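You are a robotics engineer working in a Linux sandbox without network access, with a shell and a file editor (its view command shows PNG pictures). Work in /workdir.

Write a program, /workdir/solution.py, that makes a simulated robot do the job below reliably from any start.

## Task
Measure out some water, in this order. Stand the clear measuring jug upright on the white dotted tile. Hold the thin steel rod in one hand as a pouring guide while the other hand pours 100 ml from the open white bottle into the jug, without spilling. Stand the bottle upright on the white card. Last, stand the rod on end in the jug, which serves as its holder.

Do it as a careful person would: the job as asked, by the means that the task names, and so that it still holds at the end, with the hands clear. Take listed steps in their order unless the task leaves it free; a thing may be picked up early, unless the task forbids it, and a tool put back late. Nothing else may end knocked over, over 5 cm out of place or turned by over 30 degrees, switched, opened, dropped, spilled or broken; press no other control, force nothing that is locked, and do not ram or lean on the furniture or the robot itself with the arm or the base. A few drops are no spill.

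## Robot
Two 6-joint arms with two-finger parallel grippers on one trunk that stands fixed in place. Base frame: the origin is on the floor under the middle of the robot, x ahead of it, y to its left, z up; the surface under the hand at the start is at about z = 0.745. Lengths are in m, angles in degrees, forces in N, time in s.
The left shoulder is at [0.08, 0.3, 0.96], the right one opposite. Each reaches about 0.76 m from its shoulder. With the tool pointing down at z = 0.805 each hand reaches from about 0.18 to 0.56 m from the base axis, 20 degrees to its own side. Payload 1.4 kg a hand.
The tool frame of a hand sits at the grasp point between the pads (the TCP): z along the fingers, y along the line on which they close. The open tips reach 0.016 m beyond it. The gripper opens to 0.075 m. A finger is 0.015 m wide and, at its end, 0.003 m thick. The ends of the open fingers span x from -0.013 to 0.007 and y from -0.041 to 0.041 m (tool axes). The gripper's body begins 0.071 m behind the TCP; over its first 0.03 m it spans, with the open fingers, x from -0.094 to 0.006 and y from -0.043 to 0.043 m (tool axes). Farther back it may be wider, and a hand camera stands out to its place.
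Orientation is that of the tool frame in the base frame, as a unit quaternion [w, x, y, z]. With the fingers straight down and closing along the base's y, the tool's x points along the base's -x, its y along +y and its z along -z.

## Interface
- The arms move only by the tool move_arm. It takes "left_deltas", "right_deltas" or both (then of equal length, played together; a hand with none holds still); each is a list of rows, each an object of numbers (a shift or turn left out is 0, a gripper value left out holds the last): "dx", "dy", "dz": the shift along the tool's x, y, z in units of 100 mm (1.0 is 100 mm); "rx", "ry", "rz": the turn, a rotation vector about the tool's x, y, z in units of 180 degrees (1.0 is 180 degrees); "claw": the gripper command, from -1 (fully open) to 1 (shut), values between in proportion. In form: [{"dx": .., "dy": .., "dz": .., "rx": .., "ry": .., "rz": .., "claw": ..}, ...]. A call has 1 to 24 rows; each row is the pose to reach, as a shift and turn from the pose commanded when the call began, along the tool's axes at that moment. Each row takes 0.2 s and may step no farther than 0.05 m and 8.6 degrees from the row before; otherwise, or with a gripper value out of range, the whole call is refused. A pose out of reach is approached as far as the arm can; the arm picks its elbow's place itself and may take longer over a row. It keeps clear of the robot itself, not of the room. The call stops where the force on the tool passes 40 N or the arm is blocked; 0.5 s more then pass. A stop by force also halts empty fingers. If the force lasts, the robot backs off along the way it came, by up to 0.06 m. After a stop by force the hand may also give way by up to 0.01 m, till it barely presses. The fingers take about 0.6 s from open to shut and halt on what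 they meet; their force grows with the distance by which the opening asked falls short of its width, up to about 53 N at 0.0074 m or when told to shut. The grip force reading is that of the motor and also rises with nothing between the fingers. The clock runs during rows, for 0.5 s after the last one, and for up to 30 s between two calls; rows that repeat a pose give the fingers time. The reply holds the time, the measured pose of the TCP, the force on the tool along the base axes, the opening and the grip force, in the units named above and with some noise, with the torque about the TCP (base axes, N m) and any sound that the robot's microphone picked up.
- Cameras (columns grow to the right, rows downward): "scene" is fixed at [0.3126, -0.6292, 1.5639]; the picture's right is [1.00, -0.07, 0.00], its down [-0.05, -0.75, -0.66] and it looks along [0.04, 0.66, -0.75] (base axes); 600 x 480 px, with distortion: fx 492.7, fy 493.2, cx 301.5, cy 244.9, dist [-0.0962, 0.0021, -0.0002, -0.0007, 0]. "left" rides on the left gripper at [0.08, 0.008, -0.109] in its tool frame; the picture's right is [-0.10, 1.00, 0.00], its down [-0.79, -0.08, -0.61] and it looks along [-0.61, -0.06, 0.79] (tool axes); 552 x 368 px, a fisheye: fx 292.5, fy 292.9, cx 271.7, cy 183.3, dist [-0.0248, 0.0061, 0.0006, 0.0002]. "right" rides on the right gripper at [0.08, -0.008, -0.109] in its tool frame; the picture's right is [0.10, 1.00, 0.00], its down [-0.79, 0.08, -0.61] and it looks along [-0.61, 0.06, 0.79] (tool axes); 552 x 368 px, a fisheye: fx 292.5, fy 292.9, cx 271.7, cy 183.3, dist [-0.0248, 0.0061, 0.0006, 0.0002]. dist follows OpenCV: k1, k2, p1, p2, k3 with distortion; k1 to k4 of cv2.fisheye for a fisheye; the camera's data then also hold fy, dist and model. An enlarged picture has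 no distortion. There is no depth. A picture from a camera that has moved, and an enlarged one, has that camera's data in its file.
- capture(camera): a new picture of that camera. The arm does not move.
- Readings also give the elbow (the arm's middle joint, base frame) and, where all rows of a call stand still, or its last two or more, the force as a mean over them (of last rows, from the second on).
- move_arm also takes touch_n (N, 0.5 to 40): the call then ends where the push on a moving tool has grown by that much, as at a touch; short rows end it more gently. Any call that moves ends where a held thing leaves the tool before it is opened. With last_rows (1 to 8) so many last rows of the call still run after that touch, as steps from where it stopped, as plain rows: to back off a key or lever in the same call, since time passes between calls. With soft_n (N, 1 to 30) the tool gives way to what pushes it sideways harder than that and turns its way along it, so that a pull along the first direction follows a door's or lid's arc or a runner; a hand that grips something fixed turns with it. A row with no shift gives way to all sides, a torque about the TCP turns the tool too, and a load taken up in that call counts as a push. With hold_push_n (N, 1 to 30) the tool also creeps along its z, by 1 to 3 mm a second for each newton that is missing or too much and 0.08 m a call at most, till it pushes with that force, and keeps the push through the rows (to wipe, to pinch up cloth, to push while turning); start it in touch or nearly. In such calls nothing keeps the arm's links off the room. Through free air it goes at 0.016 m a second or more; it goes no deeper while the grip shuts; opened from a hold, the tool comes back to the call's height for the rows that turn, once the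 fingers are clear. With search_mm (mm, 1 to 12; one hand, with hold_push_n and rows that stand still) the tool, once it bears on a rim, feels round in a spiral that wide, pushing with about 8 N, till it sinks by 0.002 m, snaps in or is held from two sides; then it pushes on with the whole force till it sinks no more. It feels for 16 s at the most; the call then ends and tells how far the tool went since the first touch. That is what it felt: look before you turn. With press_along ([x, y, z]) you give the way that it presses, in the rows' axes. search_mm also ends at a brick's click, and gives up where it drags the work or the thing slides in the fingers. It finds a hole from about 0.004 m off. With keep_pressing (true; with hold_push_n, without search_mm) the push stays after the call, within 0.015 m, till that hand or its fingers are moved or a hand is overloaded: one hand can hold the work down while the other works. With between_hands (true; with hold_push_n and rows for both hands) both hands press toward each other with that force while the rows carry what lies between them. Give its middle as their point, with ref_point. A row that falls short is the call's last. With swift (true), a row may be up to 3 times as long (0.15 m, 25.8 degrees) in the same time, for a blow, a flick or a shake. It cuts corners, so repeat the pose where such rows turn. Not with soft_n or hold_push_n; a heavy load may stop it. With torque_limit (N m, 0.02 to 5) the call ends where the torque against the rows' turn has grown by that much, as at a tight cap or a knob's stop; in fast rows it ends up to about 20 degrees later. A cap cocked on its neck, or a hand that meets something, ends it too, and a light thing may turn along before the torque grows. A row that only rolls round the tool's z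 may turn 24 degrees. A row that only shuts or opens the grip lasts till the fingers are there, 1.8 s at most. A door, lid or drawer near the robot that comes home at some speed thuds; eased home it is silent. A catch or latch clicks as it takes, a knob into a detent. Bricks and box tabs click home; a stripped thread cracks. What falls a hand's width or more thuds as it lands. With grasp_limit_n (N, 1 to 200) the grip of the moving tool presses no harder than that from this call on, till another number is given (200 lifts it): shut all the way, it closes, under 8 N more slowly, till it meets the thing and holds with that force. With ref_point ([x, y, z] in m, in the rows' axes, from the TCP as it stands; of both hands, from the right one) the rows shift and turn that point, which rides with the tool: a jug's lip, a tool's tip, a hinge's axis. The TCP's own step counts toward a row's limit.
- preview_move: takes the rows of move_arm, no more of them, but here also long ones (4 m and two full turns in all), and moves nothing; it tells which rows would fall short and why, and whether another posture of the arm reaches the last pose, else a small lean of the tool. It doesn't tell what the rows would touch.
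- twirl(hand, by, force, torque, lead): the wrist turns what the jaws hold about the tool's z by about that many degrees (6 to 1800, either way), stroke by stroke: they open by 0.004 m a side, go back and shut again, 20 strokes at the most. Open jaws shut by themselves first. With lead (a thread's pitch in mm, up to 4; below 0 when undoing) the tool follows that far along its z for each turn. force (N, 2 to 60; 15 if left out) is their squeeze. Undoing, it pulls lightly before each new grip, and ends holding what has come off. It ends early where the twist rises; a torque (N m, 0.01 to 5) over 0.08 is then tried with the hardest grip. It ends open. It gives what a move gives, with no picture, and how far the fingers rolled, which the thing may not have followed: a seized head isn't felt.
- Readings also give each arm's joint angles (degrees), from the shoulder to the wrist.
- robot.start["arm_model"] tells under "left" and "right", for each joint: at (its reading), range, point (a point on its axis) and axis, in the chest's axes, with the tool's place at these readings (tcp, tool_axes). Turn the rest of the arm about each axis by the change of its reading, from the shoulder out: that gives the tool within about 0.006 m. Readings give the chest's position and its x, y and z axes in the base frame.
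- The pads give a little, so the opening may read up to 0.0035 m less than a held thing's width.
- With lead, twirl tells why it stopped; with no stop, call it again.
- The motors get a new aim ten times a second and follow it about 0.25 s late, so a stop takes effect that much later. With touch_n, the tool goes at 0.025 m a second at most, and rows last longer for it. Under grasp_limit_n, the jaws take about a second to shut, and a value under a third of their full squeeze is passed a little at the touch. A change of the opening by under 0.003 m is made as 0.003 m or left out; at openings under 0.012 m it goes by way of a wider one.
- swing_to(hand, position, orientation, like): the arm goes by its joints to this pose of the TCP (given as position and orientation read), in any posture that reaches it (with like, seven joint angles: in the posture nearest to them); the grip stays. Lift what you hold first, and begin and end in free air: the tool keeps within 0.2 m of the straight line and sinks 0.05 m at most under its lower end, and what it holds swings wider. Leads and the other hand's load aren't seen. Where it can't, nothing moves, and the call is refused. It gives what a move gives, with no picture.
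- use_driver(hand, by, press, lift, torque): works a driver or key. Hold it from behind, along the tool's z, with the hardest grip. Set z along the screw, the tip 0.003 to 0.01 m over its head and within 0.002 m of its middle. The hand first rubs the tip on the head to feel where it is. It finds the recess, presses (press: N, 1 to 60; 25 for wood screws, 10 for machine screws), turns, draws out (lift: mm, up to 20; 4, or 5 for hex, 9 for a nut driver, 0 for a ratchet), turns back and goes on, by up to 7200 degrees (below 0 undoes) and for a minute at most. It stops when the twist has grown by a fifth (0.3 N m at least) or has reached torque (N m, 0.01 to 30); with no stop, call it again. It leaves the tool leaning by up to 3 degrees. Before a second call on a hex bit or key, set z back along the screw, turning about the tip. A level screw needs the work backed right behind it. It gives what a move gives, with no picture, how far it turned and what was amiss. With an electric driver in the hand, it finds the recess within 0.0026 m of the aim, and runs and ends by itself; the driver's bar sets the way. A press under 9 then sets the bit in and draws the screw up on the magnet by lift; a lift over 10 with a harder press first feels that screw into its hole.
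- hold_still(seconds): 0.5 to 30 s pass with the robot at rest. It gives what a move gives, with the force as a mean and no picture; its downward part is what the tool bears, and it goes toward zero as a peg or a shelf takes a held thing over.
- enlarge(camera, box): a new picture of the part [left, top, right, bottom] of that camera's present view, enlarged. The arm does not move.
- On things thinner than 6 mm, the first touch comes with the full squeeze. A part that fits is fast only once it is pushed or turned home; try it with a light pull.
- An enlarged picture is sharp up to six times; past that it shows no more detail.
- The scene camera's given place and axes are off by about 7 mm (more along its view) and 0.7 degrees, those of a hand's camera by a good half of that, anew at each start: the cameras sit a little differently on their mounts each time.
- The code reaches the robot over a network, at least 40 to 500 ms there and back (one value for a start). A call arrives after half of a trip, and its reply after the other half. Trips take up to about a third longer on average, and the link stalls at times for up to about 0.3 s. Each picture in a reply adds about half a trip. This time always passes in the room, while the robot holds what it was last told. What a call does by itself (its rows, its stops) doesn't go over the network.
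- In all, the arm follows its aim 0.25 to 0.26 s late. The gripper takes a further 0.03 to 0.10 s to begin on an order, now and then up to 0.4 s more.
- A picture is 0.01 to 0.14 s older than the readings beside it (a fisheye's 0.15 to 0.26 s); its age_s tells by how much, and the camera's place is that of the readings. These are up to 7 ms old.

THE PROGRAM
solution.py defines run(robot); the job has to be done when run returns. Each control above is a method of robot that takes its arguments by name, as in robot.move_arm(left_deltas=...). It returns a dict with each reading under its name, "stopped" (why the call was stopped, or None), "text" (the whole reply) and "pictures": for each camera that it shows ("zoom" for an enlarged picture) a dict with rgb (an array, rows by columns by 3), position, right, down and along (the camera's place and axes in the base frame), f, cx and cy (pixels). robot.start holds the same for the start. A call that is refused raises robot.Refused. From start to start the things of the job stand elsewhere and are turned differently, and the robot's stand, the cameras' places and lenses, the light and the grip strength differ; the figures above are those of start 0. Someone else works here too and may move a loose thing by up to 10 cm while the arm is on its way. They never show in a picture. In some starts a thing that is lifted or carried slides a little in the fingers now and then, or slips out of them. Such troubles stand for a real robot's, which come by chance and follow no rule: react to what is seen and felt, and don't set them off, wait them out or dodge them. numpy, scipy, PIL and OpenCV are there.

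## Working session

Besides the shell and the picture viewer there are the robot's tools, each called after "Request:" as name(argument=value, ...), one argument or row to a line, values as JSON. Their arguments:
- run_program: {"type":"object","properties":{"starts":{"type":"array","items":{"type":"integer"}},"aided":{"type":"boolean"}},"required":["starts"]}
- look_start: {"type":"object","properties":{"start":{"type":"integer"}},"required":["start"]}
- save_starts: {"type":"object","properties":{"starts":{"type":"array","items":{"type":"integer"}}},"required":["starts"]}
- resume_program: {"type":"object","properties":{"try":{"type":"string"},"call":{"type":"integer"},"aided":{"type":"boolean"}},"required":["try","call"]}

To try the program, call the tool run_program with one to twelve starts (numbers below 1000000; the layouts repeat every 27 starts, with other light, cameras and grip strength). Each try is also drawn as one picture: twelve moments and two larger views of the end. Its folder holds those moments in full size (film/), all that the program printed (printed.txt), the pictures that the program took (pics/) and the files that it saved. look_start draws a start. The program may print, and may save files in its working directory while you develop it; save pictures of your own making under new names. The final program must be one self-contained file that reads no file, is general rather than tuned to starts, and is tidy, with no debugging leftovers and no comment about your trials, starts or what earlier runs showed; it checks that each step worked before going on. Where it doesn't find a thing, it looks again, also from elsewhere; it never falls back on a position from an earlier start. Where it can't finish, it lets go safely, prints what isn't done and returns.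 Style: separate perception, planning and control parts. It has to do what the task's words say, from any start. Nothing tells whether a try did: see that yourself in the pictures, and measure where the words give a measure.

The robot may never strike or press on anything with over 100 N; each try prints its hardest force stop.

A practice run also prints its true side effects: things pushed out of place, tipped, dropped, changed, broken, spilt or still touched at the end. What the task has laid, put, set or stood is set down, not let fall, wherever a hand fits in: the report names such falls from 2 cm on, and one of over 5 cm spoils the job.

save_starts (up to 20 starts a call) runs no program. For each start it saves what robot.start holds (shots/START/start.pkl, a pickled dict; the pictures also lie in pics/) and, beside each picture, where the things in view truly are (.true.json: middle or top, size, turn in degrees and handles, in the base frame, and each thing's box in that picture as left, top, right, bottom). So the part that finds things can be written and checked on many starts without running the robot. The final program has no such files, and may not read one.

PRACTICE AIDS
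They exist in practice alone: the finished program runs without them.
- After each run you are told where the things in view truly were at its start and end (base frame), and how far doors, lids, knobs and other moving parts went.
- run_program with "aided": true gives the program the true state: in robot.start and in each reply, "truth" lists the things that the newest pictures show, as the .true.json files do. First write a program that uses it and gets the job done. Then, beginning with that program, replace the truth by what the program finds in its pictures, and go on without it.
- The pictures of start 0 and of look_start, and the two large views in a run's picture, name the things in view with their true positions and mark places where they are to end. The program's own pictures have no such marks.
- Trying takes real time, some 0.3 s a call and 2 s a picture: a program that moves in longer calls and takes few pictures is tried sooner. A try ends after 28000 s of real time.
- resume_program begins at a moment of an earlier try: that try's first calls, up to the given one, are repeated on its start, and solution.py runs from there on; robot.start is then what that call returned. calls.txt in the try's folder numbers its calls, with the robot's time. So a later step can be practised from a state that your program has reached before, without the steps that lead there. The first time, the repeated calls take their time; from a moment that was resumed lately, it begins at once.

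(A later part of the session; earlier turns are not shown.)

```bash
cd /workdir; wc -l src/*; cat src/5*.py
```

```text
    25 src/00_head.py
   117 src/10_geometry.py
   140 src/20_model.py
   103 src/25_things.py
    99 src/30_views.py
   108 src/32_tile.py
    95 src/34_outlines.py
   243 src/36_finding.py
   215 src/38_water.py
   269 src/40_planning.py
   306 src/44_moves.py
   186 src/50_control.py
   337 src/54_cell.py
   359 src/60_task.py
  2602 total
# ======================================================================================
# Control
# ======================================================================================

MAX_ROWS = 24
LIGHT_GRIP = 1.5  # newtons; a rod held like this swings by its own weight
JOINT_LAG = rad([0.16, 0.36, 0.34, 0.25, 0.28, 0.22])  # how far friction makes a moving joint trail


class Link:
    """The robot's calls, and its newest readings."""

    def __init__(self, robot):
        self.robot, self.readings = robot, robot.start
        self.on_stop = []

    def call(self, name, **arguments):
        try:
            reply = getattr(self.robot, name)(**arguments)
        except self.robot.Refused as refusal:
            raise Trouble(f"the robot refused {name}: {refusal}") from None
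        if "left_position" in reply:
            self.readings = reply
        fell_short = [remark for remark in reply["text"].splitlines() if "out of reach" in remark]
        reason = reply.get("stopped") or " ".join(fell_short)
        if reason:
            self.readings = self.robot.hold_still(seconds=0.5)
            for notify in self.on_stop:
                notify(reason)
            raise Trouble(f"{name}: {reason}")
        return reply

    def wait(self, seconds):
        self.call("hold_still", seconds=seconds)


class Arm:
    """Moves one arm to true poses, and takes pictures with its camera."""

    def __init__(self, link, name):
        self.link, self.name = link, name
        picture = link.call("capture", camera=name)["pictures"][name]
        self.model = ArmModel(name, inverse(self.read_pose()) @ camera_pose(picture))
        self.held, self.in_hand = None, None  # what the hand holds, and that thing's pose in the tool frame
        self.hold_gap = None  # the opening at which that pose was taken
        self.slipped = False
        self.jolted = False  # since a stop, the command is known only as well as the load's sag
        self.start_afresh()
        link.on_stop.append(self.note_stop)

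    def note_stop(self, reason):
        """A stop of either arm makes the robot take the measured poses of both as its commands."""
        self.slipped |= "left the tool" in reason and f"{self.name} hand" in reason
        self.jolted = True
        self.start_afresh()

    def start_afresh(self):
        self.command = self.read_pose()
        self.trim = np.zeros(6)  # added to the joint angles to work off what friction and load leave
        self.drift = np.zeros(6)  # the way in which each joint last moved, from -1 to 1

    def reading(self, what):
        return self.link.readings[f"{self.name}_{what}"]

    def read_pose(self):
        pose = shift(self.reading("position"))
        pose[:3, :3] = Rotation.from_quat(np.roll(self.reading("orientation"), -1)).as_matrix()
        return pose

    @property
    def gap(self):
        return self.reading("finger_gap")

    @property
    def joints(self):
        return self.model.true_joints(self.read_pose())

    @property
    def pose(self):
        return self.model.tool(self.joints)

    @property
    def wanted(self):
        """The joint angles that the present command is meant to give."""
        return self.model.true_joints(self.command) - self.trim - self.drift * JOINT_LAG

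    @property
    def aim(self):
        return self.model.tool(self.wanted)

    def has(self, name):
        """Whether the fingers are closed to the width of this thing."""
        return not self.slipped and LEAST_WIDTH[name] < self.gap < WIDTH[name] + 0.006

    @property
    def loosened(self):
        """Whether the opening tells that the held thing has slid since it was last seen."""
        return bool(self.held) and abs(self.gap - self.hold_gap) > 0.003

    def balls(self):
        load = [placed(self.in_hand, BALLS[self.held])] if self.held else []
        return np.vstack([hand_balls(self.gap), *load])

    def send(self, commands, gap=None, **options):
        """Play commanded poses, one a row."""
        for first in range(0, len(commands), MAX_ROWS):
            part = commands[first:first + MAX_ROWS]
            steps = inverse(self.command) @ part
            values = np.c_[steps[:, :3, 3] * 10, rotation_vector(steps) / math.pi]
            rows = [dict(zip(("dx", "dy", "dz", "rx", "ry", "rz"), map(float, row))) for row in values]
            if gap is not None:
                rows[0]["claw"] = float(np.clip(1 - 2 * gap / FULL_GAP, -1, 1))
            self.link.call("move_arm", **{f"{self.name}_deltas": rows}, **options)
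            self.command = part[-1]

    def follow(self, postures, step, swing, trim=None):
        """Pass through closely spaced joint postures, at no more than this step and swing a row."""
        trim = self.trim if trim is None else trim
        aims = np.vstack([self.wanted + self.trim, postures + trim])
        tools = self.model.tool(aims)
        spin, way = difference(tools[1:], tools[:-1])
        effort = np.max([norm(way) / step, norm(spin) / swing, np.abs(np.diff(aims, axis=0)).max(1) / rad(9)], 0)
        progress = np.r_[0, np.cumsum(effort + 1e-9)]
        count = math.ceil(progress[-1])
        # Half steps at both ends make for a soft start and stop, and a last row of rest for sharp pictures.
        marks = np.r_[0, (np.arange(count) + 0.5) / count, 1, 1] * progress[-1]
        aims = np.stack([np.interp(marks, progress, angles) for angles in aims.T], 1)
        drifts = [self.drift]
        for move in np.diff(aims, axis=0):
            drifts.append(np.clip(drifts[-1] + move / rad(0.12), -1, 1))
        self.send(self.model.read_tool(aims + np.array(drifts) * JOINT_LAG)[1:])
        self.trim, self.drift = trim, drifts[-1]

    def travel(self, route):
        """Go through free air by way of these joint postures."""
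        corners = [self.wanted + self.trim, *route]
        postures = np.vstack([np.linspace(a, b, int(np.abs(b - a).max() / 0.02) + 2)[1:]
                              for a, b in zip(corners, corners[1:])])
        self.follow(postures, 0.034, rad(6.2), np.zeros(6))

    def glide(self, *poses, step=0.02, swing=rad(5)):
        """Take the tool along straight lines through these true poses."""
        postures = self.model.solve(polyline([self.aim, *poses]))
        if not np.isfinite(postures).all():
            raise Trouble(f"a pose is out of the {self.name} arm's reach")
        self.follow(postures, step, swing)

    def haul(self, *poses):
        """Glide with a load, in short stages, so that it does not sag on the way."""
        for pose in polyline([self.aim, *poses], 0.07, rad(25)):
            if self.loosened:
                raise Trouble(f"the {self.held} has slid in the fingers")
            self.glide(pose)
            self.settle(0.004, 3)

    def settle(self, tolerance=0.0012, tries=4):
        """Work off the lag that friction and load leave."""
        wanted = self.wanted
        for _ in range(tries):
            spin, way = difference(self.model.tool(wanted), self.pose)
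            if norm(way) < tolerance and norm(spin) < 8 * tolerance:
                return
            self.follow(wanted[None], 0.01, rad(3), np.clip(self.trim + 0.8 * (wanted - self.joints), -0.05, 0.05))

    def relax(self):
        """Stop pushing against the joints' friction, which would make them creep."""
        self.send(self.model.read_tool(self.wanted + self.trim)[None])
        self.drift = np.zeros(6)

    def grip(self, gap, force=200):
        self.send(np.array([self.command] * 3), gap, grasp_limit_n=force)

    def look(self):
        for _ in range(3):
            picture = self.link.call("capture", camera=self.name)["pictures"][self.name]
            view = View(picture, self.model, self.gap)
            if norm(view.read_tool[:3, 3] - self.reading("position")) < 0.001:
                break
            self.link.wait(0.5)
        return view

    def zoom(self, wide, points):
        picture = self.link.call("enlarge", camera=self.name, box=wide.box_round(points))["pictures"]["zoom"]
        return View(picture, self.model, self.gap)


# ======================================================================================
# Control: both arms at the bench
# ======================================================================================


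class Cell:
    """Moves the arms among the things, and keeps track of where these are."""

    def __init__(self, robot):
        self.link = Link(robot)
        self.link.wait(0.5)
        self.arms = [Arm(self.link, name) for name in SIDES]
        self.left, self.right = self.arms
        self.scene = Scene()
        self.taken_from = {}
        self.aloft = False

    def other(self, arm):
        return self.right if arm is self.left else self.left

    def free_arms(self):
        return [arm for arm in self.arms if not arm.held]

    def nearest(self, place):
        return max(self.free_arms(), key=lambda arm: SIDES[arm.name] * place[1])

    def body(self, arm):
        return Space(arm.model, arm.balls(), []).as_obstacle(arm.joints)

    def space(self, arm, without=(), alone=False):
        others = [] if alone else [self.body(self.other(arm))]
        return Space(arm.model, arm.balls(), obstacles(self.scene, without) + others)

    def airspace(self, arm, high=False):
        """The space for quick moves, well away from the other arm; high keeps above all that may be on the bench."""
        layer = [block([0.15, -0.5, 0], [2, 0.55, BENCH + BOTTLE_HEIGHT + 0.005])] if high else []
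        return self.space(arm, alone=True).with_obstacles(widened(self.body(self.other(arm)), 0.03), *layer)

    def route(self, arm, posture, high=False):
        """Joint postures that lead to this one, or None. What has to stay upright cannot go this way."""
        if arm.held not in (None, "rod"):
            return None
        space, wary = self.airspace(arm, high), leeway(self.scene)
        brinks = [[brink(self.scene.bench_edge)], []] if arm.held else [[]]
        routes = (space.with_obstacles(*care, *edge).route(arm.joints, posture, margin)
                  for care, margin in ((wary, 0.035), (wary, 0.02), ([], 0.035), ([], 0.02), ([], 0.008))
                  for edge in brinks)
        return next(filter(None, routes), None)

    def go(self, arm, posture):
        route = self.route(arm, posture)
        if not route:
            raise Trouble(f"the {arm.name} arm finds no way")
        arm.travel(route)

    def park_pose(self, arm):
        side = SIDES[arm.name]
        if arm.held:  # over the middle of the bench
            return tool_pose([self.scene.bench_edge + 0.17, 0.3 * side, 0.97], -rad(20) * side, rad(35))
        return tool_pose([0.27, 0.33 * side, 1.0], -rad(20) * side, rad(78))

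    def park(self, arm):
        """Take an empty hand, or the one with the rod, out of the way."""
        if arm.held in (None, "rod"):
            self.go(arm, arm.model.solve(self.park_pose(arm)))
        if arm.jolted and not arm.held:
            arm.jolted = False
            arm.start_afresh()

    def lift_off(self):
        """Take the hands up from where they start: the left one under the cupboard, the right one over the bottle."""
        pose = self.left.pose
        pose[0, 3] = min(pose[0, 3], 0.28)
        self.left.glide(pose, self.park_pose(self.left))
        pose = self.right.pose
        pose[0, 3], pose[2, 3] = min(pose[0, 3], 0.48), 0.93
        self.right.glide(pose, tool_pose([pose[0, 3], -0.32, 1.0], 0, rad(75)), self.park_pose(self.right))
        self.aloft = True

    # ---------------------------------------------------------------- looking

    def viewpoints(self, arm, target, radius, distances, name=None, high=False, elevations=(35, 88)):
        """Postures from which the arm's camera has a clear view of a ball round the target."""
        space = self.airspace(arm, high)
        postures = space.viewpoints(target, radius, distances, rad(elevations))
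        if len(postures):
            aloof = space.with_obstacles(*leeway(self.scene)).clearance(postures) >= 0.03
            postures = postures[aloof] if aloof.sum() >= 5 else postures
            eyes = (arm.model.tool(postures) @ arm.model.mount)[:, :3, 3]
            blockers = self.space(arm, [name, "tile", "jug"]).obstacles[1:]
            seen = in_sight(eyes, ring(target, 0.6 * radius, 6), blockers).sum(1)
            postures = postures[seen >= min(6, np.percentile(seen, 70))]
        return postures

    def tour(self, arm, postures, high=False):
        """Yields a wide view from each of the postures to which there is a way."""
        for posture in postures:
            route = self.route(arm, posture, high)
            if route:
                arm.travel(route)
                yield arm.look()

    def survey(self, arms, count=1):
        """Wide views of the whole bench, taken from above all that may stand on it."""
        views = []
        for arm in arms:
            self.park(arm)
            for y in np.array([0.22, 0.02, -0.15])[:2 + (len(arms) == 1)] * SIDES[arm.name]:
                target = np.array([self.scene.bench_edge + 0.22, y, BENCH])
                postures = self.viewpoints(arm, target, 0.1, (0.3, 0.5), high=True)
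                views += self.tour(arm, varied(postures, arm.joints, count), high=True)
            self.park(arm)
        return views

    def observe(self, arm, name, count=2):
        """Wide and enlarged views of a thing from different sides."""
        other = self.other(arm)
        held = other.held == name
        target = middle_of(name, other.pose @ other.in_hand if held else self.scene[name])
        radius = {"jug": 0.11, "bottle": 0.1}.get(name, 0.085)
        elevations = (0, 30) if held and name == "rod" else (35, 88)
        views = []
        for _ in range(3):
            postures = self.viewpoints(arm, target, radius, (0.22, 0.45), name, elevations=elevations)
            for wide in self.tour(arm, arm_views(arm.model, postures, arm.joints, target, count - len(views) // 2)):
                across = radius * wide.pose[:3, :2].T
                views += [wide, arm.zoom(wide, target + np.vstack([across, -across]))]
            if len(views) == 2 * count:
                break
        return views

    def sight_tile(self, arm, place, count):
        """Views of the tile from varied postures: the wide ones, and the enlarged ones with the dots' pose."""
        postures = self.viewpoints(arm, place, 0.06, (0.25, 0.42), "tile", high=True)
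        views, sightings = [], []
        for wide in self.tour(arm, varied(postures, arm.joints, count), high=True):
            views.append(wide)
            close = arm.zoom(wide, ring(place, 0.09))
            dots = find_dots(close, place)
            if dots is not None:
                sightings.append((close, dots))
        return views, sightings

    def search_tile(self, views):
        """Look closely at the white patches in these views. Returns a sighting of the tile's dots, or None."""
        for place in white_patches(views, self.scene, 3):
            arm = self.nearest(place)
            sightings = self.sight_tile(arm, place, 1)[1]
            self.park(arm)
            if sightings:
                return sightings[0]
        return None

    def calibrate(self, place):
        """Learn the arms' errors from views of the tile. Returns the wide views taken on the way."""
        views, sightings = [], []
        for arm in self.arms:
            wide, close = self.sight_tile(arm, place, 10)
            self.park(arm)
            if len(close) < 7:
                raise Trouble(f"the {arm.name} camera saw the tile too seldom")
            views, sightings = views + wide, sightings + close
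        for _ in range(4):
            dots, misfits = calibrate([arm.model for arm in self.arms], sightings)
            if misfits.max() < 2.5:
                break
            del sightings[misfits.argmax()]
        else:
            raise Trouble("the views of the tile do not agree")
        for view in views + [view for view, _ in sightings]:
            view.locate()
        self.scene.poses["tile"] = tile_from_dots(dots, [view for view, _ in sightings])
        return views

    def get_bearings(self):
        """Find the bench and the tile, calibrate the arms, and find everything else."""
        if not self.aloft:
            self.lift_off()
        self.scene.poses.clear()
        views = [arm.look() for arm in self.arms]
        # Till the arms are calibrated, the furniture is taken to be nearer than it seems.
        self.scene.bench_edge = max(NEAREST_BENCH, (find_bench_edge(views) or 0) - 0.05)
        views += self.survey(self.arms)
        sighting = self.search_tile(views) or self.search_tile(self.survey(self.arms, 2))
        if sighting is None:
            raise Trouble("the tile is not to be seen")
        views += self.calibrate(np.array([*sighting[1][:2, 3], TILE_TOP]))
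        for view in views:
            view.locate()
        self.scene.bench_edge = find_bench_edge(views) or self.scene.bench_edge
        for name in ("bottle", "card", "rod", "jug"):
            self.search(name, views)
        cap = find_cap(views, self.scene)
        if cap is not None:
            self.scene.poses["cap"] = cap

    def search(self, name, views=()):
        """Look for a thing on the whole bench, in these views and if need be in new ones."""
        rest = Scene(self.scene.bench_edge, {other: pose for other, pose in self.scene.poses.items() if other != name})
        for count in (1, 2, 3, 0):
            pose, match = find(name, views, rest) if views else (None, 0)
            if match > GOOD_MATCH[name]:
                self.scene.poses[name] = jug_turn(views, pose) if name == "jug" else pose
                return
            if count:
                views = self.survey(self.free_arms(), count)
        raise Trouble(f"the {name} is not to be seen")

    def locate(self, name, arm):
        """Find exactly where a thing is now."""
        for _ in range(4):
            before, views = self.scene[name], self.observe(arm, name, 3 if name == "jug" else 2)
            pose, match = find(name, views, self.scene) if views else (None, 0)
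            if match < GOOD_MATCH[name]:
                self.search(name)
                continue
            if name == "jug":
                pose = jug_turn(views, pose, before if name in self.taken_from else None)
            self.scene.poses[name] = pose
            if apart(name, pose, before) < 0.025:
                return
        raise Trouble(f"the {name} is not where it seemed to be")

    def locate_tile(self, arm):
        before = self.scene["tile"]
        for _ in range(3):
            for view in self.observe(arm, "tile", 1)[::-1]:
                dots = find_dots(view, before[:3, 3])
                if dots is not None:
                    self.scene.poses["tile"] = tile_from_dots(dots, [view], before)
                    return
        sighting = self.search_tile(self.survey(self.free_arms()))
        if sighting is None:
            raise Trouble("the tile is not to be seen")
        self.scene.poses["tile"] = tile_from_dots(sighting[1], [sighting[0]])

    # ---------------------------------------------------------------- handling

    def take(self, arm, name, tool):
        """Grip a thing with the tool at this pose."""
        pose, ready = self.scene[name], arm.model.solve(backed(tool, *APPROACH[name]))
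        arm.grip(OPENING[name])
        self.go(arm, ready)
        if not still_there(name, [arm.look()], self.scene):
            self.locate(name, arm)
            if apart(name, self.scene[name], pose) > 0.004:
                raise Trouble(f"the {name} is no longer where it was")
            self.go(arm, ready)
        arm.glide(blend(arm.aim, tool, 0.5))
        arm.settle(0.002, 2)
        arm.glide(tool, step=0.008)
        arm.settle()
        self.taken_from[name] = self.scene.poses.pop(name)
        arm.held, arm.in_hand = name, inverse(tool) @ pose
        arm.grip(0)
        arm.hold_gap = arm.gap
        if not arm.has(name):
            raise Trouble(f"the fingers did not close on the {name}")

    def check_hold(self, arm):
        """Make sure that the hand still has its thing, and see how that sits in the fingers. Returns the match."""
        views, helper, arm.hold_gap = [], self.other(arm), arm.gap
        if arm.held != "bottle":  # the hand's own camera looks along the rod and sees little of the jug
            views = self.observe(helper, arm.held)
            self.park(helper)
            if not views:
                raise Trouble(f"the {helper.name} camera gets no view of the {arm.held}")
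        own = arm.look()
        if not arm.has(arm.held):
            raise Trouble(f"the {arm.held} has left the hand")
        in_hand, match = find_in_hand(arm.held, [own, *views], own.tool, arm.in_hand)
        if match > 0.7 * GOOD_MATCH[arm.held]:
            arm.in_hand = in_hand
        return match

    def lift(self, arm):
        arm.glide(raised(arm.aim, LIFT[arm.held]), step=0.01)
        arm.settle(0.003)

    def plan_carry(self, arm, place):
        return plan_set_down(self.space(arm), arm.held, arm.in_hand, arm.aim, place)

    def carry(self, arm, place):
        """Take the held thing upright to above this place. Returns the pose that it is to have there."""
        plan = self.plan_carry(arm, place)
        if plan is None:
            raise Trouble(f"there is no way to carry the {arm.held} to its place")
        arm.haul(*plan[2])
        return plan[1] @ arm.in_hand

    def set_down(self, arm, pose, opening=None):
        """Lower the held thing to where it rests at this pose, and let go of it."""
        tool = pose @ inverse(arm.in_hand)
        arm.glide(raised(tool, 0.008), step=0.012)
        arm.settle()
        arm.glide(raised(tool, -0.002), step=0.003)
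        arm.settle(0.0025, 2)
        self.let_go(arm, pose, opening)

    def let_go(self, arm, pose, opening=None):
        """Open the hand and draw it back from its thing, which stays at this pose."""
        name = arm.held
        arm.held, arm.slipped, self.scene.poses[name] = None, False, pose
        arm.grip(opening or OPENING[name])
        away = backed(arm.aim, *APPROACH[name])
        arm.glide(away if arm.model.slack(arm.model.solve(away)) > -0.04 else raised(arm.aim, 0.02))

    def put_back(self, arm):
        """Return the held thing to where it was taken from."""
        pose = self.taken_from[arm.held]
        if arm.held != "rod":
            return self.set_down(arm, self.carry(arm, pose[:3, 3]))
        tools = plan_rod_raising(self.space(arm), pose)
        if tools is None or tilt_of(arm.in_hand) < rad(120):
            self.go(arm, arm.model.solve(raised(pose @ inverse(arm.in_hand), CARRY)))
            return self.set_down(arm, pose)
        self.go(arm, arm.model.solve(raised(tools[-1], CARRY)))
        arm.glide(tools[-1], step=0.01)
        arm.grip(0, LIGHT_GRIP)
        arm.glide(*tools[::-1], step=0.012, swing=rad(4))
        self.let_go(arm, pose)

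    def recover(self):
        """After trouble: see what the hands still hold, and draw back from what they have lost."""
        for arm in self.arms:
            if arm.held and not arm.slipped:
                arm.grip(0)
            if arm.held and not arm.has(arm.held):
                self.let_go(arm, self.scene.landing(arm.held, arm.pose @ arm.in_hand))
            arm.slipped = False
        for arm in self.free_arms():
            self.park(arm)
        for arm in self.arms:
            if arm.loosened:
                self.check_hold(arm)
```

```bash
cd /workdir; cat src/60_task.py; cat src/40_planning.py
```

```text
# ======================================================================================
# The job
# ======================================================================================

WANTED = 100.0  # millilitres
PORTION = 20.0  # more than this at a time would splash
LAST_SIPS = 40.0  # for the last millilitres the bottle is tipped only for a moment at a time
READY_TILT = rad(50)  # no water runs yet
TRIES = 8


class Job(Cell):
    def __init__(self, robot):
        super().__init__(robot)
        self.depth = 0.0  # of the water in the jug
        self.tilt = READY_TILT  # the bottle can be tipped this far before more water runs
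        self.bearings = []  # of the pours that have been begun
        self.steps = {self.get_bearings: "finding the things",
                      self.stand_jug: "standing the jug on the tile",
                      self.pour_water: "pouring the water along the rod",
                      self.stand_bottle: "standing the bottle on the card",
                      self.stand_rod: "standing the rod in the jug"}
        self.done = set()

    def work(self):
        """Do the steps in their order, each till it has worked or has gone wrong too often."""
        failures, troubled = dict.fromkeys(self.steps, 0), False
        while len(self.done) < len(self.steps) and max(failures.values()) < TRIES:
            step = next(step for step in self.steps if step not in self.done)
            try:
                if troubled:
                    self.recover()
                troubled = False
                step()
                self.done.add(step)
            except SETBACKS as trouble:
                print(f"Trouble in {self.steps[step]}: {trouble}.")
                failures[step] += 1
                troubled = True

    def finish(self):
        """Put down whatever is still in hand, and tell what is not done."""
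        for arm in self.arms[::-1] * 2:
            try:
                self.recover()
                if arm.held:
                    self.put_back(arm)
                self.park(arm)
            except SETBACKS as trouble:
                print(f"Trouble in clearing the {arm.name} hand: {trouble}.")
        for step, words in self.steps.items():
            if step not in self.done:
                print(f"Not done: {words}.")
        print(f"The jug holds about {jug_volume(self.depth):.0f} ml.")

    # ---------------------------------------------------------------- the jug

    def plan_jug(self):
        """The arm that is to move the jug, and its grasp."""
        jug, tile = self.scene["jug"], self.scene.place("tile")
        plans = [(plan_jug_grasp(self.space(arm, ["jug"], alone=True), jug, tile), arm) for arm in self.arms]
        plans = [(plan[0] + 0.3 * (arm is self.left), arm, plan[1]) for plan, arm in plans if plan]
        if not plans:
            raise Trouble("neither hand can take the jug to the tile")
        return max(plans, key=lambda plan: plan[0])[1:]

    def take_jug(self):
        self.locate("jug", self.nearest(self.scene.place("jug")))
        arm, grasp = self.plan_jug()
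        self.park(self.other(arm))
        self.take(arm, "jug", self.scene["jug"] @ grasp)
        self.lift(arm)
        return arm

    def jug_off_tile(self):
        return norm(self.scene.place("jug") - self.scene.place("tile"))

    def stand_jug(self):
        for arm in self.arms:
            if arm.held and not (arm.held == "jug" and self.plan_carry(arm, self.scene.place("tile"))):
                self.put_back(arm)
                self.park(arm)
        arm = next((arm for arm in self.arms if arm.held), None) or self.take_jug()
        helper, place = self.other(arm), self.scene.place("tile")
        pose = self.carry(arm, place)
        self.locate_tile(helper)
        if norm(self.scene.place("tile") - place) > 0.008:
            raise Trouble("the tile has been moved")
        self.check_hold(arm)
        self.set_down(arm, pose)
        self.locate("jug", arm)
        self.park(arm)
        if self.jug_off_tile() > 0.012:
            raise Trouble("the jug does not stand in the middle of the tile")
        if handle_in_way(yaw_of(self.scene["jug"])):
            raise Trouble("the jug's handle is where the bottle has to pour")

    def check_jug(self, arm):
        """Make sure that the jug still stands on the tile."""
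        self.locate("jug", arm)
        if self.jug_off_tile() > 0.018:
            self.done.discard(self.stand_jug)
            raise Trouble("the jug no longer stands on the tile")

    # ---------------------------------------------------------------- the pouring

    def take_rod(self):
        """Pick the rod up so that it points along the fingers."""
        arm, helper = self.left, self.right
        if helper.held:
            self.put_back(helper)
            self.park(helper)
        for _ in range(3):
            self.locate("rod", arm)
            tools = plan_rod_raising(self.space(arm, ["rod"]), self.scene["rod"])
            if tools is not None:
                break
            self.shift_rod()
        else:
            raise Trouble("there is no room to raise the rod")
        self.take(arm, "rod", tools[0])
        arm.grip(0, LIGHT_GRIP)
        self.link.wait(1)
        arm.in_hand = ROD_IN_LINE
        arm.glide(*tools[1:], step=0.012, swing=rad(4))
        arm.settle(0.002, 2)
        arm.grip(0)
        self.lift(arm)
        self.park(arm)
        if self.check_hold(arm) < 0.8 * GOOD_MATCH["rod"] or tilt_of(inverse(ROD_IN_LINE) @ arm.in_hand) > rad(20):
            self.put_back(arm)
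            raise Trouble("the rod did not swing into line")

    def shift_rod(self):
        arm = self.left
        plan = plan_rod_shift(self.space(arm, ["rod"]), self.scene)
        if plan is None:
            raise Trouble("the rod cannot be picked up")
        pinch, tool, way = plan
        self.take(arm, "rod", pinch)
        self.lift(arm)
        arm.haul(*way)
        self.set_down(arm, raised(tool, 0.002) @ arm.in_hand)

    def holds_rod_in_line(self):
        if self.left.held and tilt_of(self.left.in_hand) < rad(120):
            self.put_back(self.left)
        return bool(self.left.held)

    def plan_pours(self, bottle_in_hand):
        guiding, pouring = (self.space(arm, ["bottle"], alone=True) for arm in self.arms)
        dots = apply(self.scene.dots(), TILE_DOTS)
        dots = dots[norm(dots - self.scene.place("jug")) < 0.04]
        return guided_pours(guiding, pouring, self.scene["jug"], bottle_in_hand, self.left.in_hand, dots)

    def grasp_for_pouring(self, tools):
        """The first of these grasps that leaves a choice of pours however the bottle sags, or the next best."""
        best, most = None, 0
        for tool in tools:
            in_hand = inverse(tool) @ self.scene["bottle"]
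            ways = sum(min(len(self.plan_pours(turn(Y, sag) @ in_hand)), 5) for sag in rad([-2.5, 2.5]))
            if ways > most:
                best, most = tool, ways
            if most == 10:
                break
        return best

    def take_bottle(self, to_pour):
        arm = self.right
        self.locate("card", arm)
        self.locate("bottle", arm)
        tools = bottle_grasps(self.space(arm, ["bottle"]), self.scene["bottle"], self.scene.place("card"))
        tool = self.grasp_for_pouring(tools) if to_pour else next(iter(tools), None)
        if tool is None:
            raise Trouble("there is no grasp of the bottle that would do")
        self.take(arm, "bottle", tool)
        self.lift(arm)
        self.check_hold(arm)

    def choose_pour(self):
        """A pour not yet tried if there is one, the guiding hand's pose, and the way by which the bottle gets there."""
        left, right = self.left, self.right
        plans = sorted(self.plan_pours(right.in_hand), key=lambda plan: self.bearings.count(plan[0].bearing))
        for pour, turned, guide in plans:
            waiting = self.space(left).as_obstacle(left.model.solve(backed(guide, ROD_ENTRY)))
            space = self.space(right, alone=True).with_obstacles(waiting)
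            way = space.level_way(right.aim, pour.bottle(0.0) @ inverse(turned))
            if way:
                right.in_hand = turned
                self.bearings.append(pour.bearing)
                return pour, guide, way
        self.put_back(right)
        raise Trouble("there is no way to pour")

    def line_up(self):
        """Bring the rod into the jug's mouth and the bottle beside the jug. Returns the pour."""
        left, right, jug = self.left, self.right, self.scene["jug"]
        pour, guide, way = self.choose_pour()
        ready = left.model.solve(backed(guide, ROD_ENTRY))
        self.go(left, ready)
        if not still_there("jug", [left.look()], self.scene):
            self.check_jug(left)
            if apart("jug", self.scene["jug"], jug) > 0.006:
                raise Trouble("the jug has been moved")
            self.go(left, ready)
        right.haul(*way)
        self.check_hold(right)
        left.glide(guide)
        left.settle()
        left.relax()
        return pour

    @property
    def missing(self):
        return WANTED - jug_volume(self.depth)

    def tip(self, pour, tilt):
        arm = self.right
        start = tilt_of(arm.aim @ arm.in_hand)
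        tilts = np.linspace(start, tilt, 2 + int(abs(tilt - start) / rad(3)))[1:]
        arm.glide(*pour.bottle(tilts) @ inverse(arm.in_hand), swing=rad(3))

    def read_level(self, gauge, picture):
        """Wait till the water in the jug is calm, and note its depth."""
        readings = []
        for count in range(11):
            self.link.wait(2)
            reading = gauge.measure(picture())
            if reading is not None:
                readings.append(reading)
                depth = gauge.level(readings, count < 8)
                if depth is not None:
                    self.depth = depth
                    return
        raise Trouble("the water's level is not to be seen")

    def lip_has_moved(self):
        """Whether the bottle has slid or swung in the fingers so far that the water would miss the rod."""
        arm = self.right
        view = arm.look()
        in_hand, match = find_in_hand("bottle", [view], view.tool, arm.in_hand)
        moved = apply(in_hand, BOTTLE_HEIGHT * UP) - apply(arm.in_hand, BOTTLE_HEIGHT * UP)
        return match > 0.7 * GOOD_MATCH["bottle"] and norm(moved) > 0.008

    def dose(self, pour):
        """Tip the bottle further by portions, which get smaller as the jug fills."""
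        left, right = self.left, self.right
        self.tip(pour, READY_TILT)
        right.settle()
        self.check_hold(right)
        wide = left.look()

        def picture():
            return left.zoom(wide, ring(self.scene.place("tile"), 0.072))

        gauge = WaterGauge([picture() for _ in range(5)], self.scene, self.depth)
        if gauge.usable.sum() < 10:
            raise Trouble("too few of the tile's dots show through the jug")
        self.tilt = max(READY_TILT, self.tilt - rad(7))  # after a break, the bottle may sit differently in the hand
        while self.missing > 2:
            if self.tilt >= POUR_TILTS[-1]:
                raise Trouble("the bottle has run dry")
            if not (left.has("rod") and right.has("bottle")):
                raise Trouble("a hand has lost its hold")
            if self.lip_has_moved() and self.lip_has_moved():
                raise Trouble("the bottle has slid in the fingers")
            missing = self.missing
            try:
                self.tip(pour, tilt_to_pour(self.tilt, min(missing, PORTION)))
                if missing > LAST_SIPS:
                    self.link.wait(2.5)
            finally:
                self.tip(pour, self.tilt - rad(3))
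                self.read_level(gauge, picture)
            if missing > LAST_SIPS:
                self.depth, gone = gauge.without_drift(self.depth), PORTION
            else:
                gone = np.clip(missing - self.missing, 3, PORTION)
            self.tilt = tilt_to_pour(self.tilt, gone)

    def pour_water(self):
        if not self.holds_rod_in_line():
            self.take_rod()
        if self.right.held:
            self.check_hold(self.right)
        else:
            self.take_bottle(True)
        pour = self.line_up()
        try:
            self.dose(pour)
        finally:
            self.tip(pour, 0.0)
            self.left.glide(backed(self.left.aim, ROD_ENTRY))

    # ---------------------------------------------------------------- the clearing up

    def bottle_stands_on_card(self):
        self.park(self.right)
        self.park(self.left)
        self.locate("bottle", self.right)
        self.locate("card", self.right)
        return norm(apply(inverse(self.scene["card"]), self.scene.place("bottle"))[:2] / CARD_HALF) < 0.4

    def stand_bottle(self):
        arm = self.right
        if arm.held and not self.plan_carry(arm, self.scene.place("card")):
            self.put_back(arm)
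        if not arm.held:
            if self.bottle_stands_on_card():
                return
            self.take_bottle(False)
        pose = self.carry(arm, self.scene.place("card"))
        self.check_hold(arm)
        self.set_down(arm, pose)
        if not self.bottle_stands_on_card():
            raise Trouble("the bottle does not stand on the card")

    def rod_stands_in_jug(self):
        views = []
        for arm in self.arms:
            views += self.observe(arm, "jug")
            self.park(arm)
        if not views:
            raise Trouble("there is no view into the jug")
        jug = refit("jug", views, self.scene["jug"], 0.005)[0]
        rod, match = find_rod_in_jug(views, jug)
        if match > ROD_IN_JUG_MATCH:
            self.scene.poses.update(jug=jug, rod=rod)
        return match > ROD_IN_JUG_MATCH

    def stand_rod(self):
        arm, helper = self.left, self.right
        if not self.holds_rod_in_line():
            if apart("rod", self.scene["rod"], self.scene["jug"]) < 0.12 and self.rod_stands_in_jug():
                return
            self.take_rod()
        self.park(arm)
        self.check_jug(helper)
        self.park(helper)
        plan = plan_rod_rest(self.space(arm), self.scene["jug"], arm.in_hand)
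        if plan is None:
            raise Trouble("there is no way to stand the rod in the jug")
        above, inside = np.array(plan) @ arm.in_hand
        self.go(arm, arm.model.solve(plan[0]))
        self.check_hold(arm)
        if apart("rod", plan[0] @ arm.in_hand, above) > 0.012:
            raise Trouble("the rod has slid in the fingers")
        arm.glide(above @ inverse(arm.in_hand))
        arm.settle()
        arm.glide(raised(inside, CARRY) @ inverse(arm.in_hand), step=0.012)
        self.set_down(arm, inside, ROD_RELEASE)
        if not self.rod_stands_in_jug():
            raise Trouble("the rod is not to be seen in the jug")


def run(robot):
    job = Job(robot)
    job.work()
    job.finish()
# ======================================================================================
# Planning: free space
# ======================================================================================

# The arm as balls (x, y, z, radius) in the frames of its links.
LINK_BALLS = {1: [(0, 0, z, 0.038) for z in (0.1, 0.16, 0.22)],
              2: [(0, 0, 0, 0.05), (0.04, 0, 0.05, 0.045)] + [(x, 0, 0.06, 0.036) for x in (0.09, 0.14, 0.19, 0.245)],
              3: [(0.04, 0, 0.03, 0.035), (0.074, 0, 0.065, 0.04)]}
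PALM_BALLS = ([(-0.044, 0, z, 0.032) for z in (-0.166, -0.135, -0.105)]
              + [(0.09, 0, -0.122, 0.023), (0.055, 0, -0.122, 0.01), (0.02, 0, -0.122, 0.01)]
              + [(x, y, -0.08, 0.019) for x in (-0.011, -0.044, -0.077) for y in (-0.027, 0, 0.027)])
FINGER_BALLS = [(0, 0.002, 0.01, 0.007), (-0.003, 0.004, -0.002, 0.009), (-0.006, 0.006, -0.016, 0.012),
                (-0.006, 0.011, -0.036, 0.014), (-0.027, 0.008, -0.03, 0.014), (-0.006, 0.014, -0.055, 0.016),
                (-0.035, 0.014, -0.052, 0.016), (-0.06, 0.016, -0.052, 0.013), (-0.085, 0.018, -0.053, 0.011)]
NUDGE = 0.1  # someone else may move a loose thing this far


def hand_balls(gap):
    return np.array(PALM_BALLS + [(x, side * (gap / 2 + y), z, r) for side in (-1, 1) for x, y, z, r in FINGER_BALLS])


def arm_balls(frames, hand):
    """Centres (..., n, 3) and radii of the balls that stand for the arm and for the hand with its load."""
    centres, radii = [], []
    for link, balls in [*LINK_BALLS.items(), (5, hand)]:
        balls, frame = np.array(balls, float), frames[..., link, :, :]
        centres.append(balls[:, :3] @ np.swapaxes(frame[..., :3, :3], -1, -2) + frame[..., None, :3, 3])
        radii.append(balls[:, 3])
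    return np.concatenate(centres, -2), np.concatenate(radii)


def block(low, high):
    """An obstacle is a function that gives the distance of points from it."""
    middle, half = (np.array(high) + low) / 2, (np.array(high) - low) / 2

    def distance(points):
        out = np.abs(points - middle) - half
        return norm(np.maximum(out, 0)) + np.minimum(out.max(-1), 0)
    return distance


def post(place, radius, top):
    def distance(points):
        out = np.stack([norm(points[..., :2] - place[:2]) - radius, points[..., 2] - top], -1)
        return norm(np.maximum(out, 0)) + np.minimum(out.max(-1), 0)
    return distance


def cluster(balls):
    centres, radii = balls[:, :3], balls[:, 3]

    def distance(points):
        square = (points ** 2).sum(-1)[..., None] - 2 * points @ centres.T + (centres ** 2).sum(-1)
        return (np.sqrt(np.maximum(square, 0)) - radii).min(-1)
    return distance


def shell(pose, outline):
    """A thin wall that comes from turning an outline of (radius, height) points about the z axis."""
    back, starts, steps = inverse(pose), outline[:-1], np.diff(outline, axis=0)

    def distance(points):
        local = apply(back, points)
        off = np.stack([norm(local[..., :2]), local[..., 2]], -1)[..., None, :] - starts
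        share = np.clip((off * steps).sum(-1) / (steps ** 2).sum(-1), 0, 1)
        return norm(off - share[..., None] * steps).min(-1)
    return distance


def widened(obstacle, margin):
    return lambda points: obstacle(points) - margin


def bench_top(points):
    return points[..., 2] - BENCH


def brink(bench_edge):
    """Keeps a load over the bench. It bears only on the last of an arm's balls, which belongs to the load."""
    def distance(points):
        out = np.full(points.shape[:-1], np.inf)
        out[..., -1] = points[..., -1, 0] - bench_edge - 0.04
        return out
    return distance


def furniture(bench_edge):
    """The robot's stand and mast, and the wall and the wall cupboard behind the bench's front edge."""
    return [block([-0.08, -0.44, 0], [0.175, 0.44, 0.86]), post(np.array([-0.047, 0]), 0.035, 2.0),
            block([bench_edge + 0.44, -2, 0], [2, 2, 2]), block([bench_edge + 0.2, -0.08, 1.145], [2, 2, 2])]


def obstacles(scene, without=()):
    out = [bench_top, *furniture(scene.bench_edge)]
    for name, pose in scene.poses.items():
        if name in without:
            continue
        if name == "jug":
            out += [shell(pose, JUG_OUTLINE), cluster(placed(pose, JUG_FITTINGS))]
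        elif name == "bottle":
            out.append(widened(cluster(placed(pose, BOTTLE_BALLS)), 0.005))
        elif name == "rod":
            out.append(cluster(placed(pose, ROD_BALLS)))
        elif name in ("tile", "cap"):
            out.append(post(pose[:3, 3], 0.07 if name == "tile" else CAP_RADIUS, TILE_TOP))
    return out


def leeway(scene):
    """Obstacles that take in every place to which someone may have moved the jug or the bottle unseen."""
    reach = {name: (norm(BALLS[name][:, :2]) + BALLS[name][:, 3]).max() + NUDGE for name in ("jug", "bottle")}
    return [post(scene.place(name), reach[name], scene.place(name)[2] + HEIGHTS[name])
            for name in reach if name in scene.poses]


def connect(start, goal, stops, free):
    """A way to the goal through some of the stops, along which each leg is free; or None."""
    trees = [[start]], [[goal]]  # the ways found so far from either end
    for stop in stops:
        ways = []
        for tree in trees:
            near = sorted(tree[1:], key=lambda way: np.abs(way[-1] - stop).sum())[:2]
            ways.append(next(([*way, stop] for way in [tree[0], *near] if free(way[-1], stop)), None))
            tree += filter(None, ways[-1:])
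        if all(ways):
            return ways[0][1:] + ways[1][-2::-1]
    return None


def in_sight(eyes, targets, blockers):
    """For each eye and target, whether nothing lies between them."""
    share = np.linspace(0.04, 0.9, 24)[:, None]
    points = eyes[:, None, None] * share + np.asarray(targets)[:, None] * (1 - share)
    return np.min([blocker(points).min(-1) for blocker in blockers], 0) > 0.002


class Space:
    """What one arm, with a given hand and load, may do among obstacles."""

    def __init__(self, model, hand, obstacles):
        self.model, self.hand, self.obstacles = model, hand, obstacles

    def distances(self, joints):
        """Distance from each obstacle, along the last axis; negative where the posture is out of reach."""
        joints = np.asarray(joints)
        reached = self.model.slack(joints) >= 0
        out = np.full((*joints.shape[:-1], len(self.obstacles) + 2), -1.0)
        if reached.any():
            frames = self.model.frames(joints[reached])
            centres, radii = arm_balls(frames, self.hand)
            # The base joint would have to race if the wrist came close to its axis.
            off_axis = (frames[:, 4, :3, 3] - frames[:, 0, :3, 3])[:, None] @ frames[:, 0, :3, :1]
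            out[reached] = np.stack([off_axis.ravel() - 0.07, self.from_own_arm(frames, centres[:, -len(self.hand):])]
                                    + [(obstacle(centres) - radii).min(-1) for obstacle in self.obstacles], -1)
        return out

    def clearance(self, joints):
        return self.distances(joints).min(-1)

    def from_own_arm(self, frames, centres):
        """Room between the hand's balls and the arm's foot and upper link."""
        upper = (centres - frames[:, 1, None, :3, 3]) @ frames[:, 1, :3, :3]
        upper[..., 2] -= np.clip(upper[..., 2], 0, 0.22)
        shoulder = post(self.model.base[:3, 3], 0.06, 1.0)
        return (np.minimum(norm(upper) - 0.052, shoulder(centres)) - self.hand[:, 3]).min(-1)

    def rooms(self, tools):
        """How much room each obstacle and the joints' limits leave at these poses of the tool."""
        joints = self.model.solve(tools)
        return np.concatenate([self.distances(joints), 0.2 * self.model.slack(joints)[..., None]], -1)

    def room(self, tools):
        return self.rooms(tools).min(-1)

    def room_to_approach(self, tools, distance, height=0.0):
        return np.min([self.room(backed(tools, share * distance, share * height)) for share in (0, 0.5, 1)], 0)

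    def with_hand(self, gap, load=np.empty((0, 4))):
        return Space(self.model, np.vstack([hand_balls(gap), load]), self.obstacles)

    def with_obstacles(self, *more):
        return Space(self.model, self.hand, [*self.obstacles, *more])

    def as_obstacle(self, joints):
        return cluster(np.c_[arm_balls(self.model.frames(joints), self.hand)])

    def level_way(self, start, goal, detours=True, margin=0.014):
        """Poses of the tool that lead from start to goal, turning about the vertical only, or None."""
        ends = self.rooms(np.array([start, goal])) - 0.002

        def free(a, b):
            tools = line(a, b, 0.015, rad(6))
            allowed = [end + 0.1 * norm(tools[:, None, :3, 3] - at[:3, 3]) for end, at in zip(ends, (start, goal))]
            return (self.rooms(tools) >= np.minimum(margin, np.minimum(*allowed))).all()

        if ends.min() < -0.02:
            return None
        if free(start, goal):
            return [goal]
        if not detours:
            return None
        count = 1200
        spread = RANDOM.uniform(0.2, 1, (count, 1))
        away = spread * RANDOM.normal(size=(count, 3)) * [0.1, 0.1, 0.05]
        away[:, 2] = np.abs(away[:, 2])
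        stops = shift(away) @ blend(start, goal, RANDOM.uniform(0, 1, count))
        stops[:, :3, :3] = (turn(Z, spread[:, 0] * RANDOM.normal(0, 0.5, count)) @ stops)[:, :3, :3]
        stops = stops[self.room(stops) >= margin + 0.002]
        detour = sum(norm(stops[:, :3, 3] - end[:3, 3]) for end in (start, goal)) + stops[:, 2, 3]
        return connect(start, goal, stops[np.argsort(detour)][:250], free)

    def route(self, start, goal, margin=0.025):
        """Joint postures that lead from start to goal, or None."""
        start = np.clip(start, JOINT_LOW + self.model.zeros + 1e-6, JOINT_HIGH + self.model.zeros - 1e-6)
        ends = self.distances([start, goal]) - 0.002

        def free(a, b):
            joints = np.linspace(a, b, int(np.abs(b - a).max() / 0.04) + 2)
            allowed = [end + 0.04 * np.abs(joints - at).max(1, keepdims=True) for end, at in zip(ends, (start, goal))]
            return (self.distances(joints) >= np.minimum(margin, np.minimum(*allowed))).all()

        if free(start, goal):
            return [goal]
        spread, share = RANDOM.uniform(0.25, 0.95, (800, 1)) ** 2, RANDOM.beta(0.5, 0.5, (800, 1))
        stops = start + (goal - start) * share + spread * RANDOM.normal(size=(800, 6))
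        stops = stops[self.clearance(stops) >= margin]
        stops = stops[np.argsort(norm(stops - start) + norm(stops - goal))]
        return connect(start, goal, stops, free)

    def viewpoints(self, target, radius, distances, elevations, margin=0.03):
        """Postures from which a ball round the target shows whole, beyond the fingertips."""
        count = 6000
        distance, elevation = RANDOM.uniform(*distances, count), RANDOM.uniform(*elevations, count)
        azimuth, spin = RANDOM.uniform(-math.pi, math.pi, (2, count))
        spare = np.maximum(rad(14) - radius / distance, 0)
        across, down = RANDOM.uniform(-0.4, 0.4, count), rad(-22) + spare * RANDOM.uniform(-1, 1, count)
        cameras = (tool_pose(target, azimuth, elevation, spin) @ shift(np.outer(-distance, UP))
                   @ turn(Y, -across) @ turn(X, down))
        joints = self.model.solve(cameras @ inverse(self.model.mount))
        return joints[self.clearance(joints) >= margin]


def varied(postures, start, count):
    """Postures as unlike each other as may be, in an order that makes for short ways."""
    if not len(postures):
        return []
    chosen = [postures[norm(postures - start).argmin()]]
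    weights = np.array([1, 1.5, 1.5, 1.2, 1.2, 0.6])
    while len(chosen) < count:
        chosen.append(postures[np.min([norm((postures - c) * weights) for c in chosen], 0).argmax()])
    tour = [start]
    while chosen:
        tour.append(chosen.pop(int(np.argmin([np.abs(c - tour[-1]).max() for c in chosen]))))
    return tour[1:]


def arm_views(model, postures, start, target, count):
    """Postures, each near the one before, from which the target is seen closely and from different sides."""
    rays = (model.tool(postures) @ model.mount)[:, :3, 3] - target
    chosen, apart = [], np.full(len(postures), rad(45))
    for _ in range(min(count, len(postures))):
        effort = np.abs(postures - start).max(1)
        index = (4 * apart - 4 * norm(rays) - 2 * np.abs(unit(rays)[:, 2] - 0.8) - 0.4 * effort).argmax()
        apart = np.minimum(apart, np.arccos(np.clip(unit(rays) @ unit(rays[index]), -1, 1)))
        start = postures[index]
        chosen.append(start)
    return chosen
```

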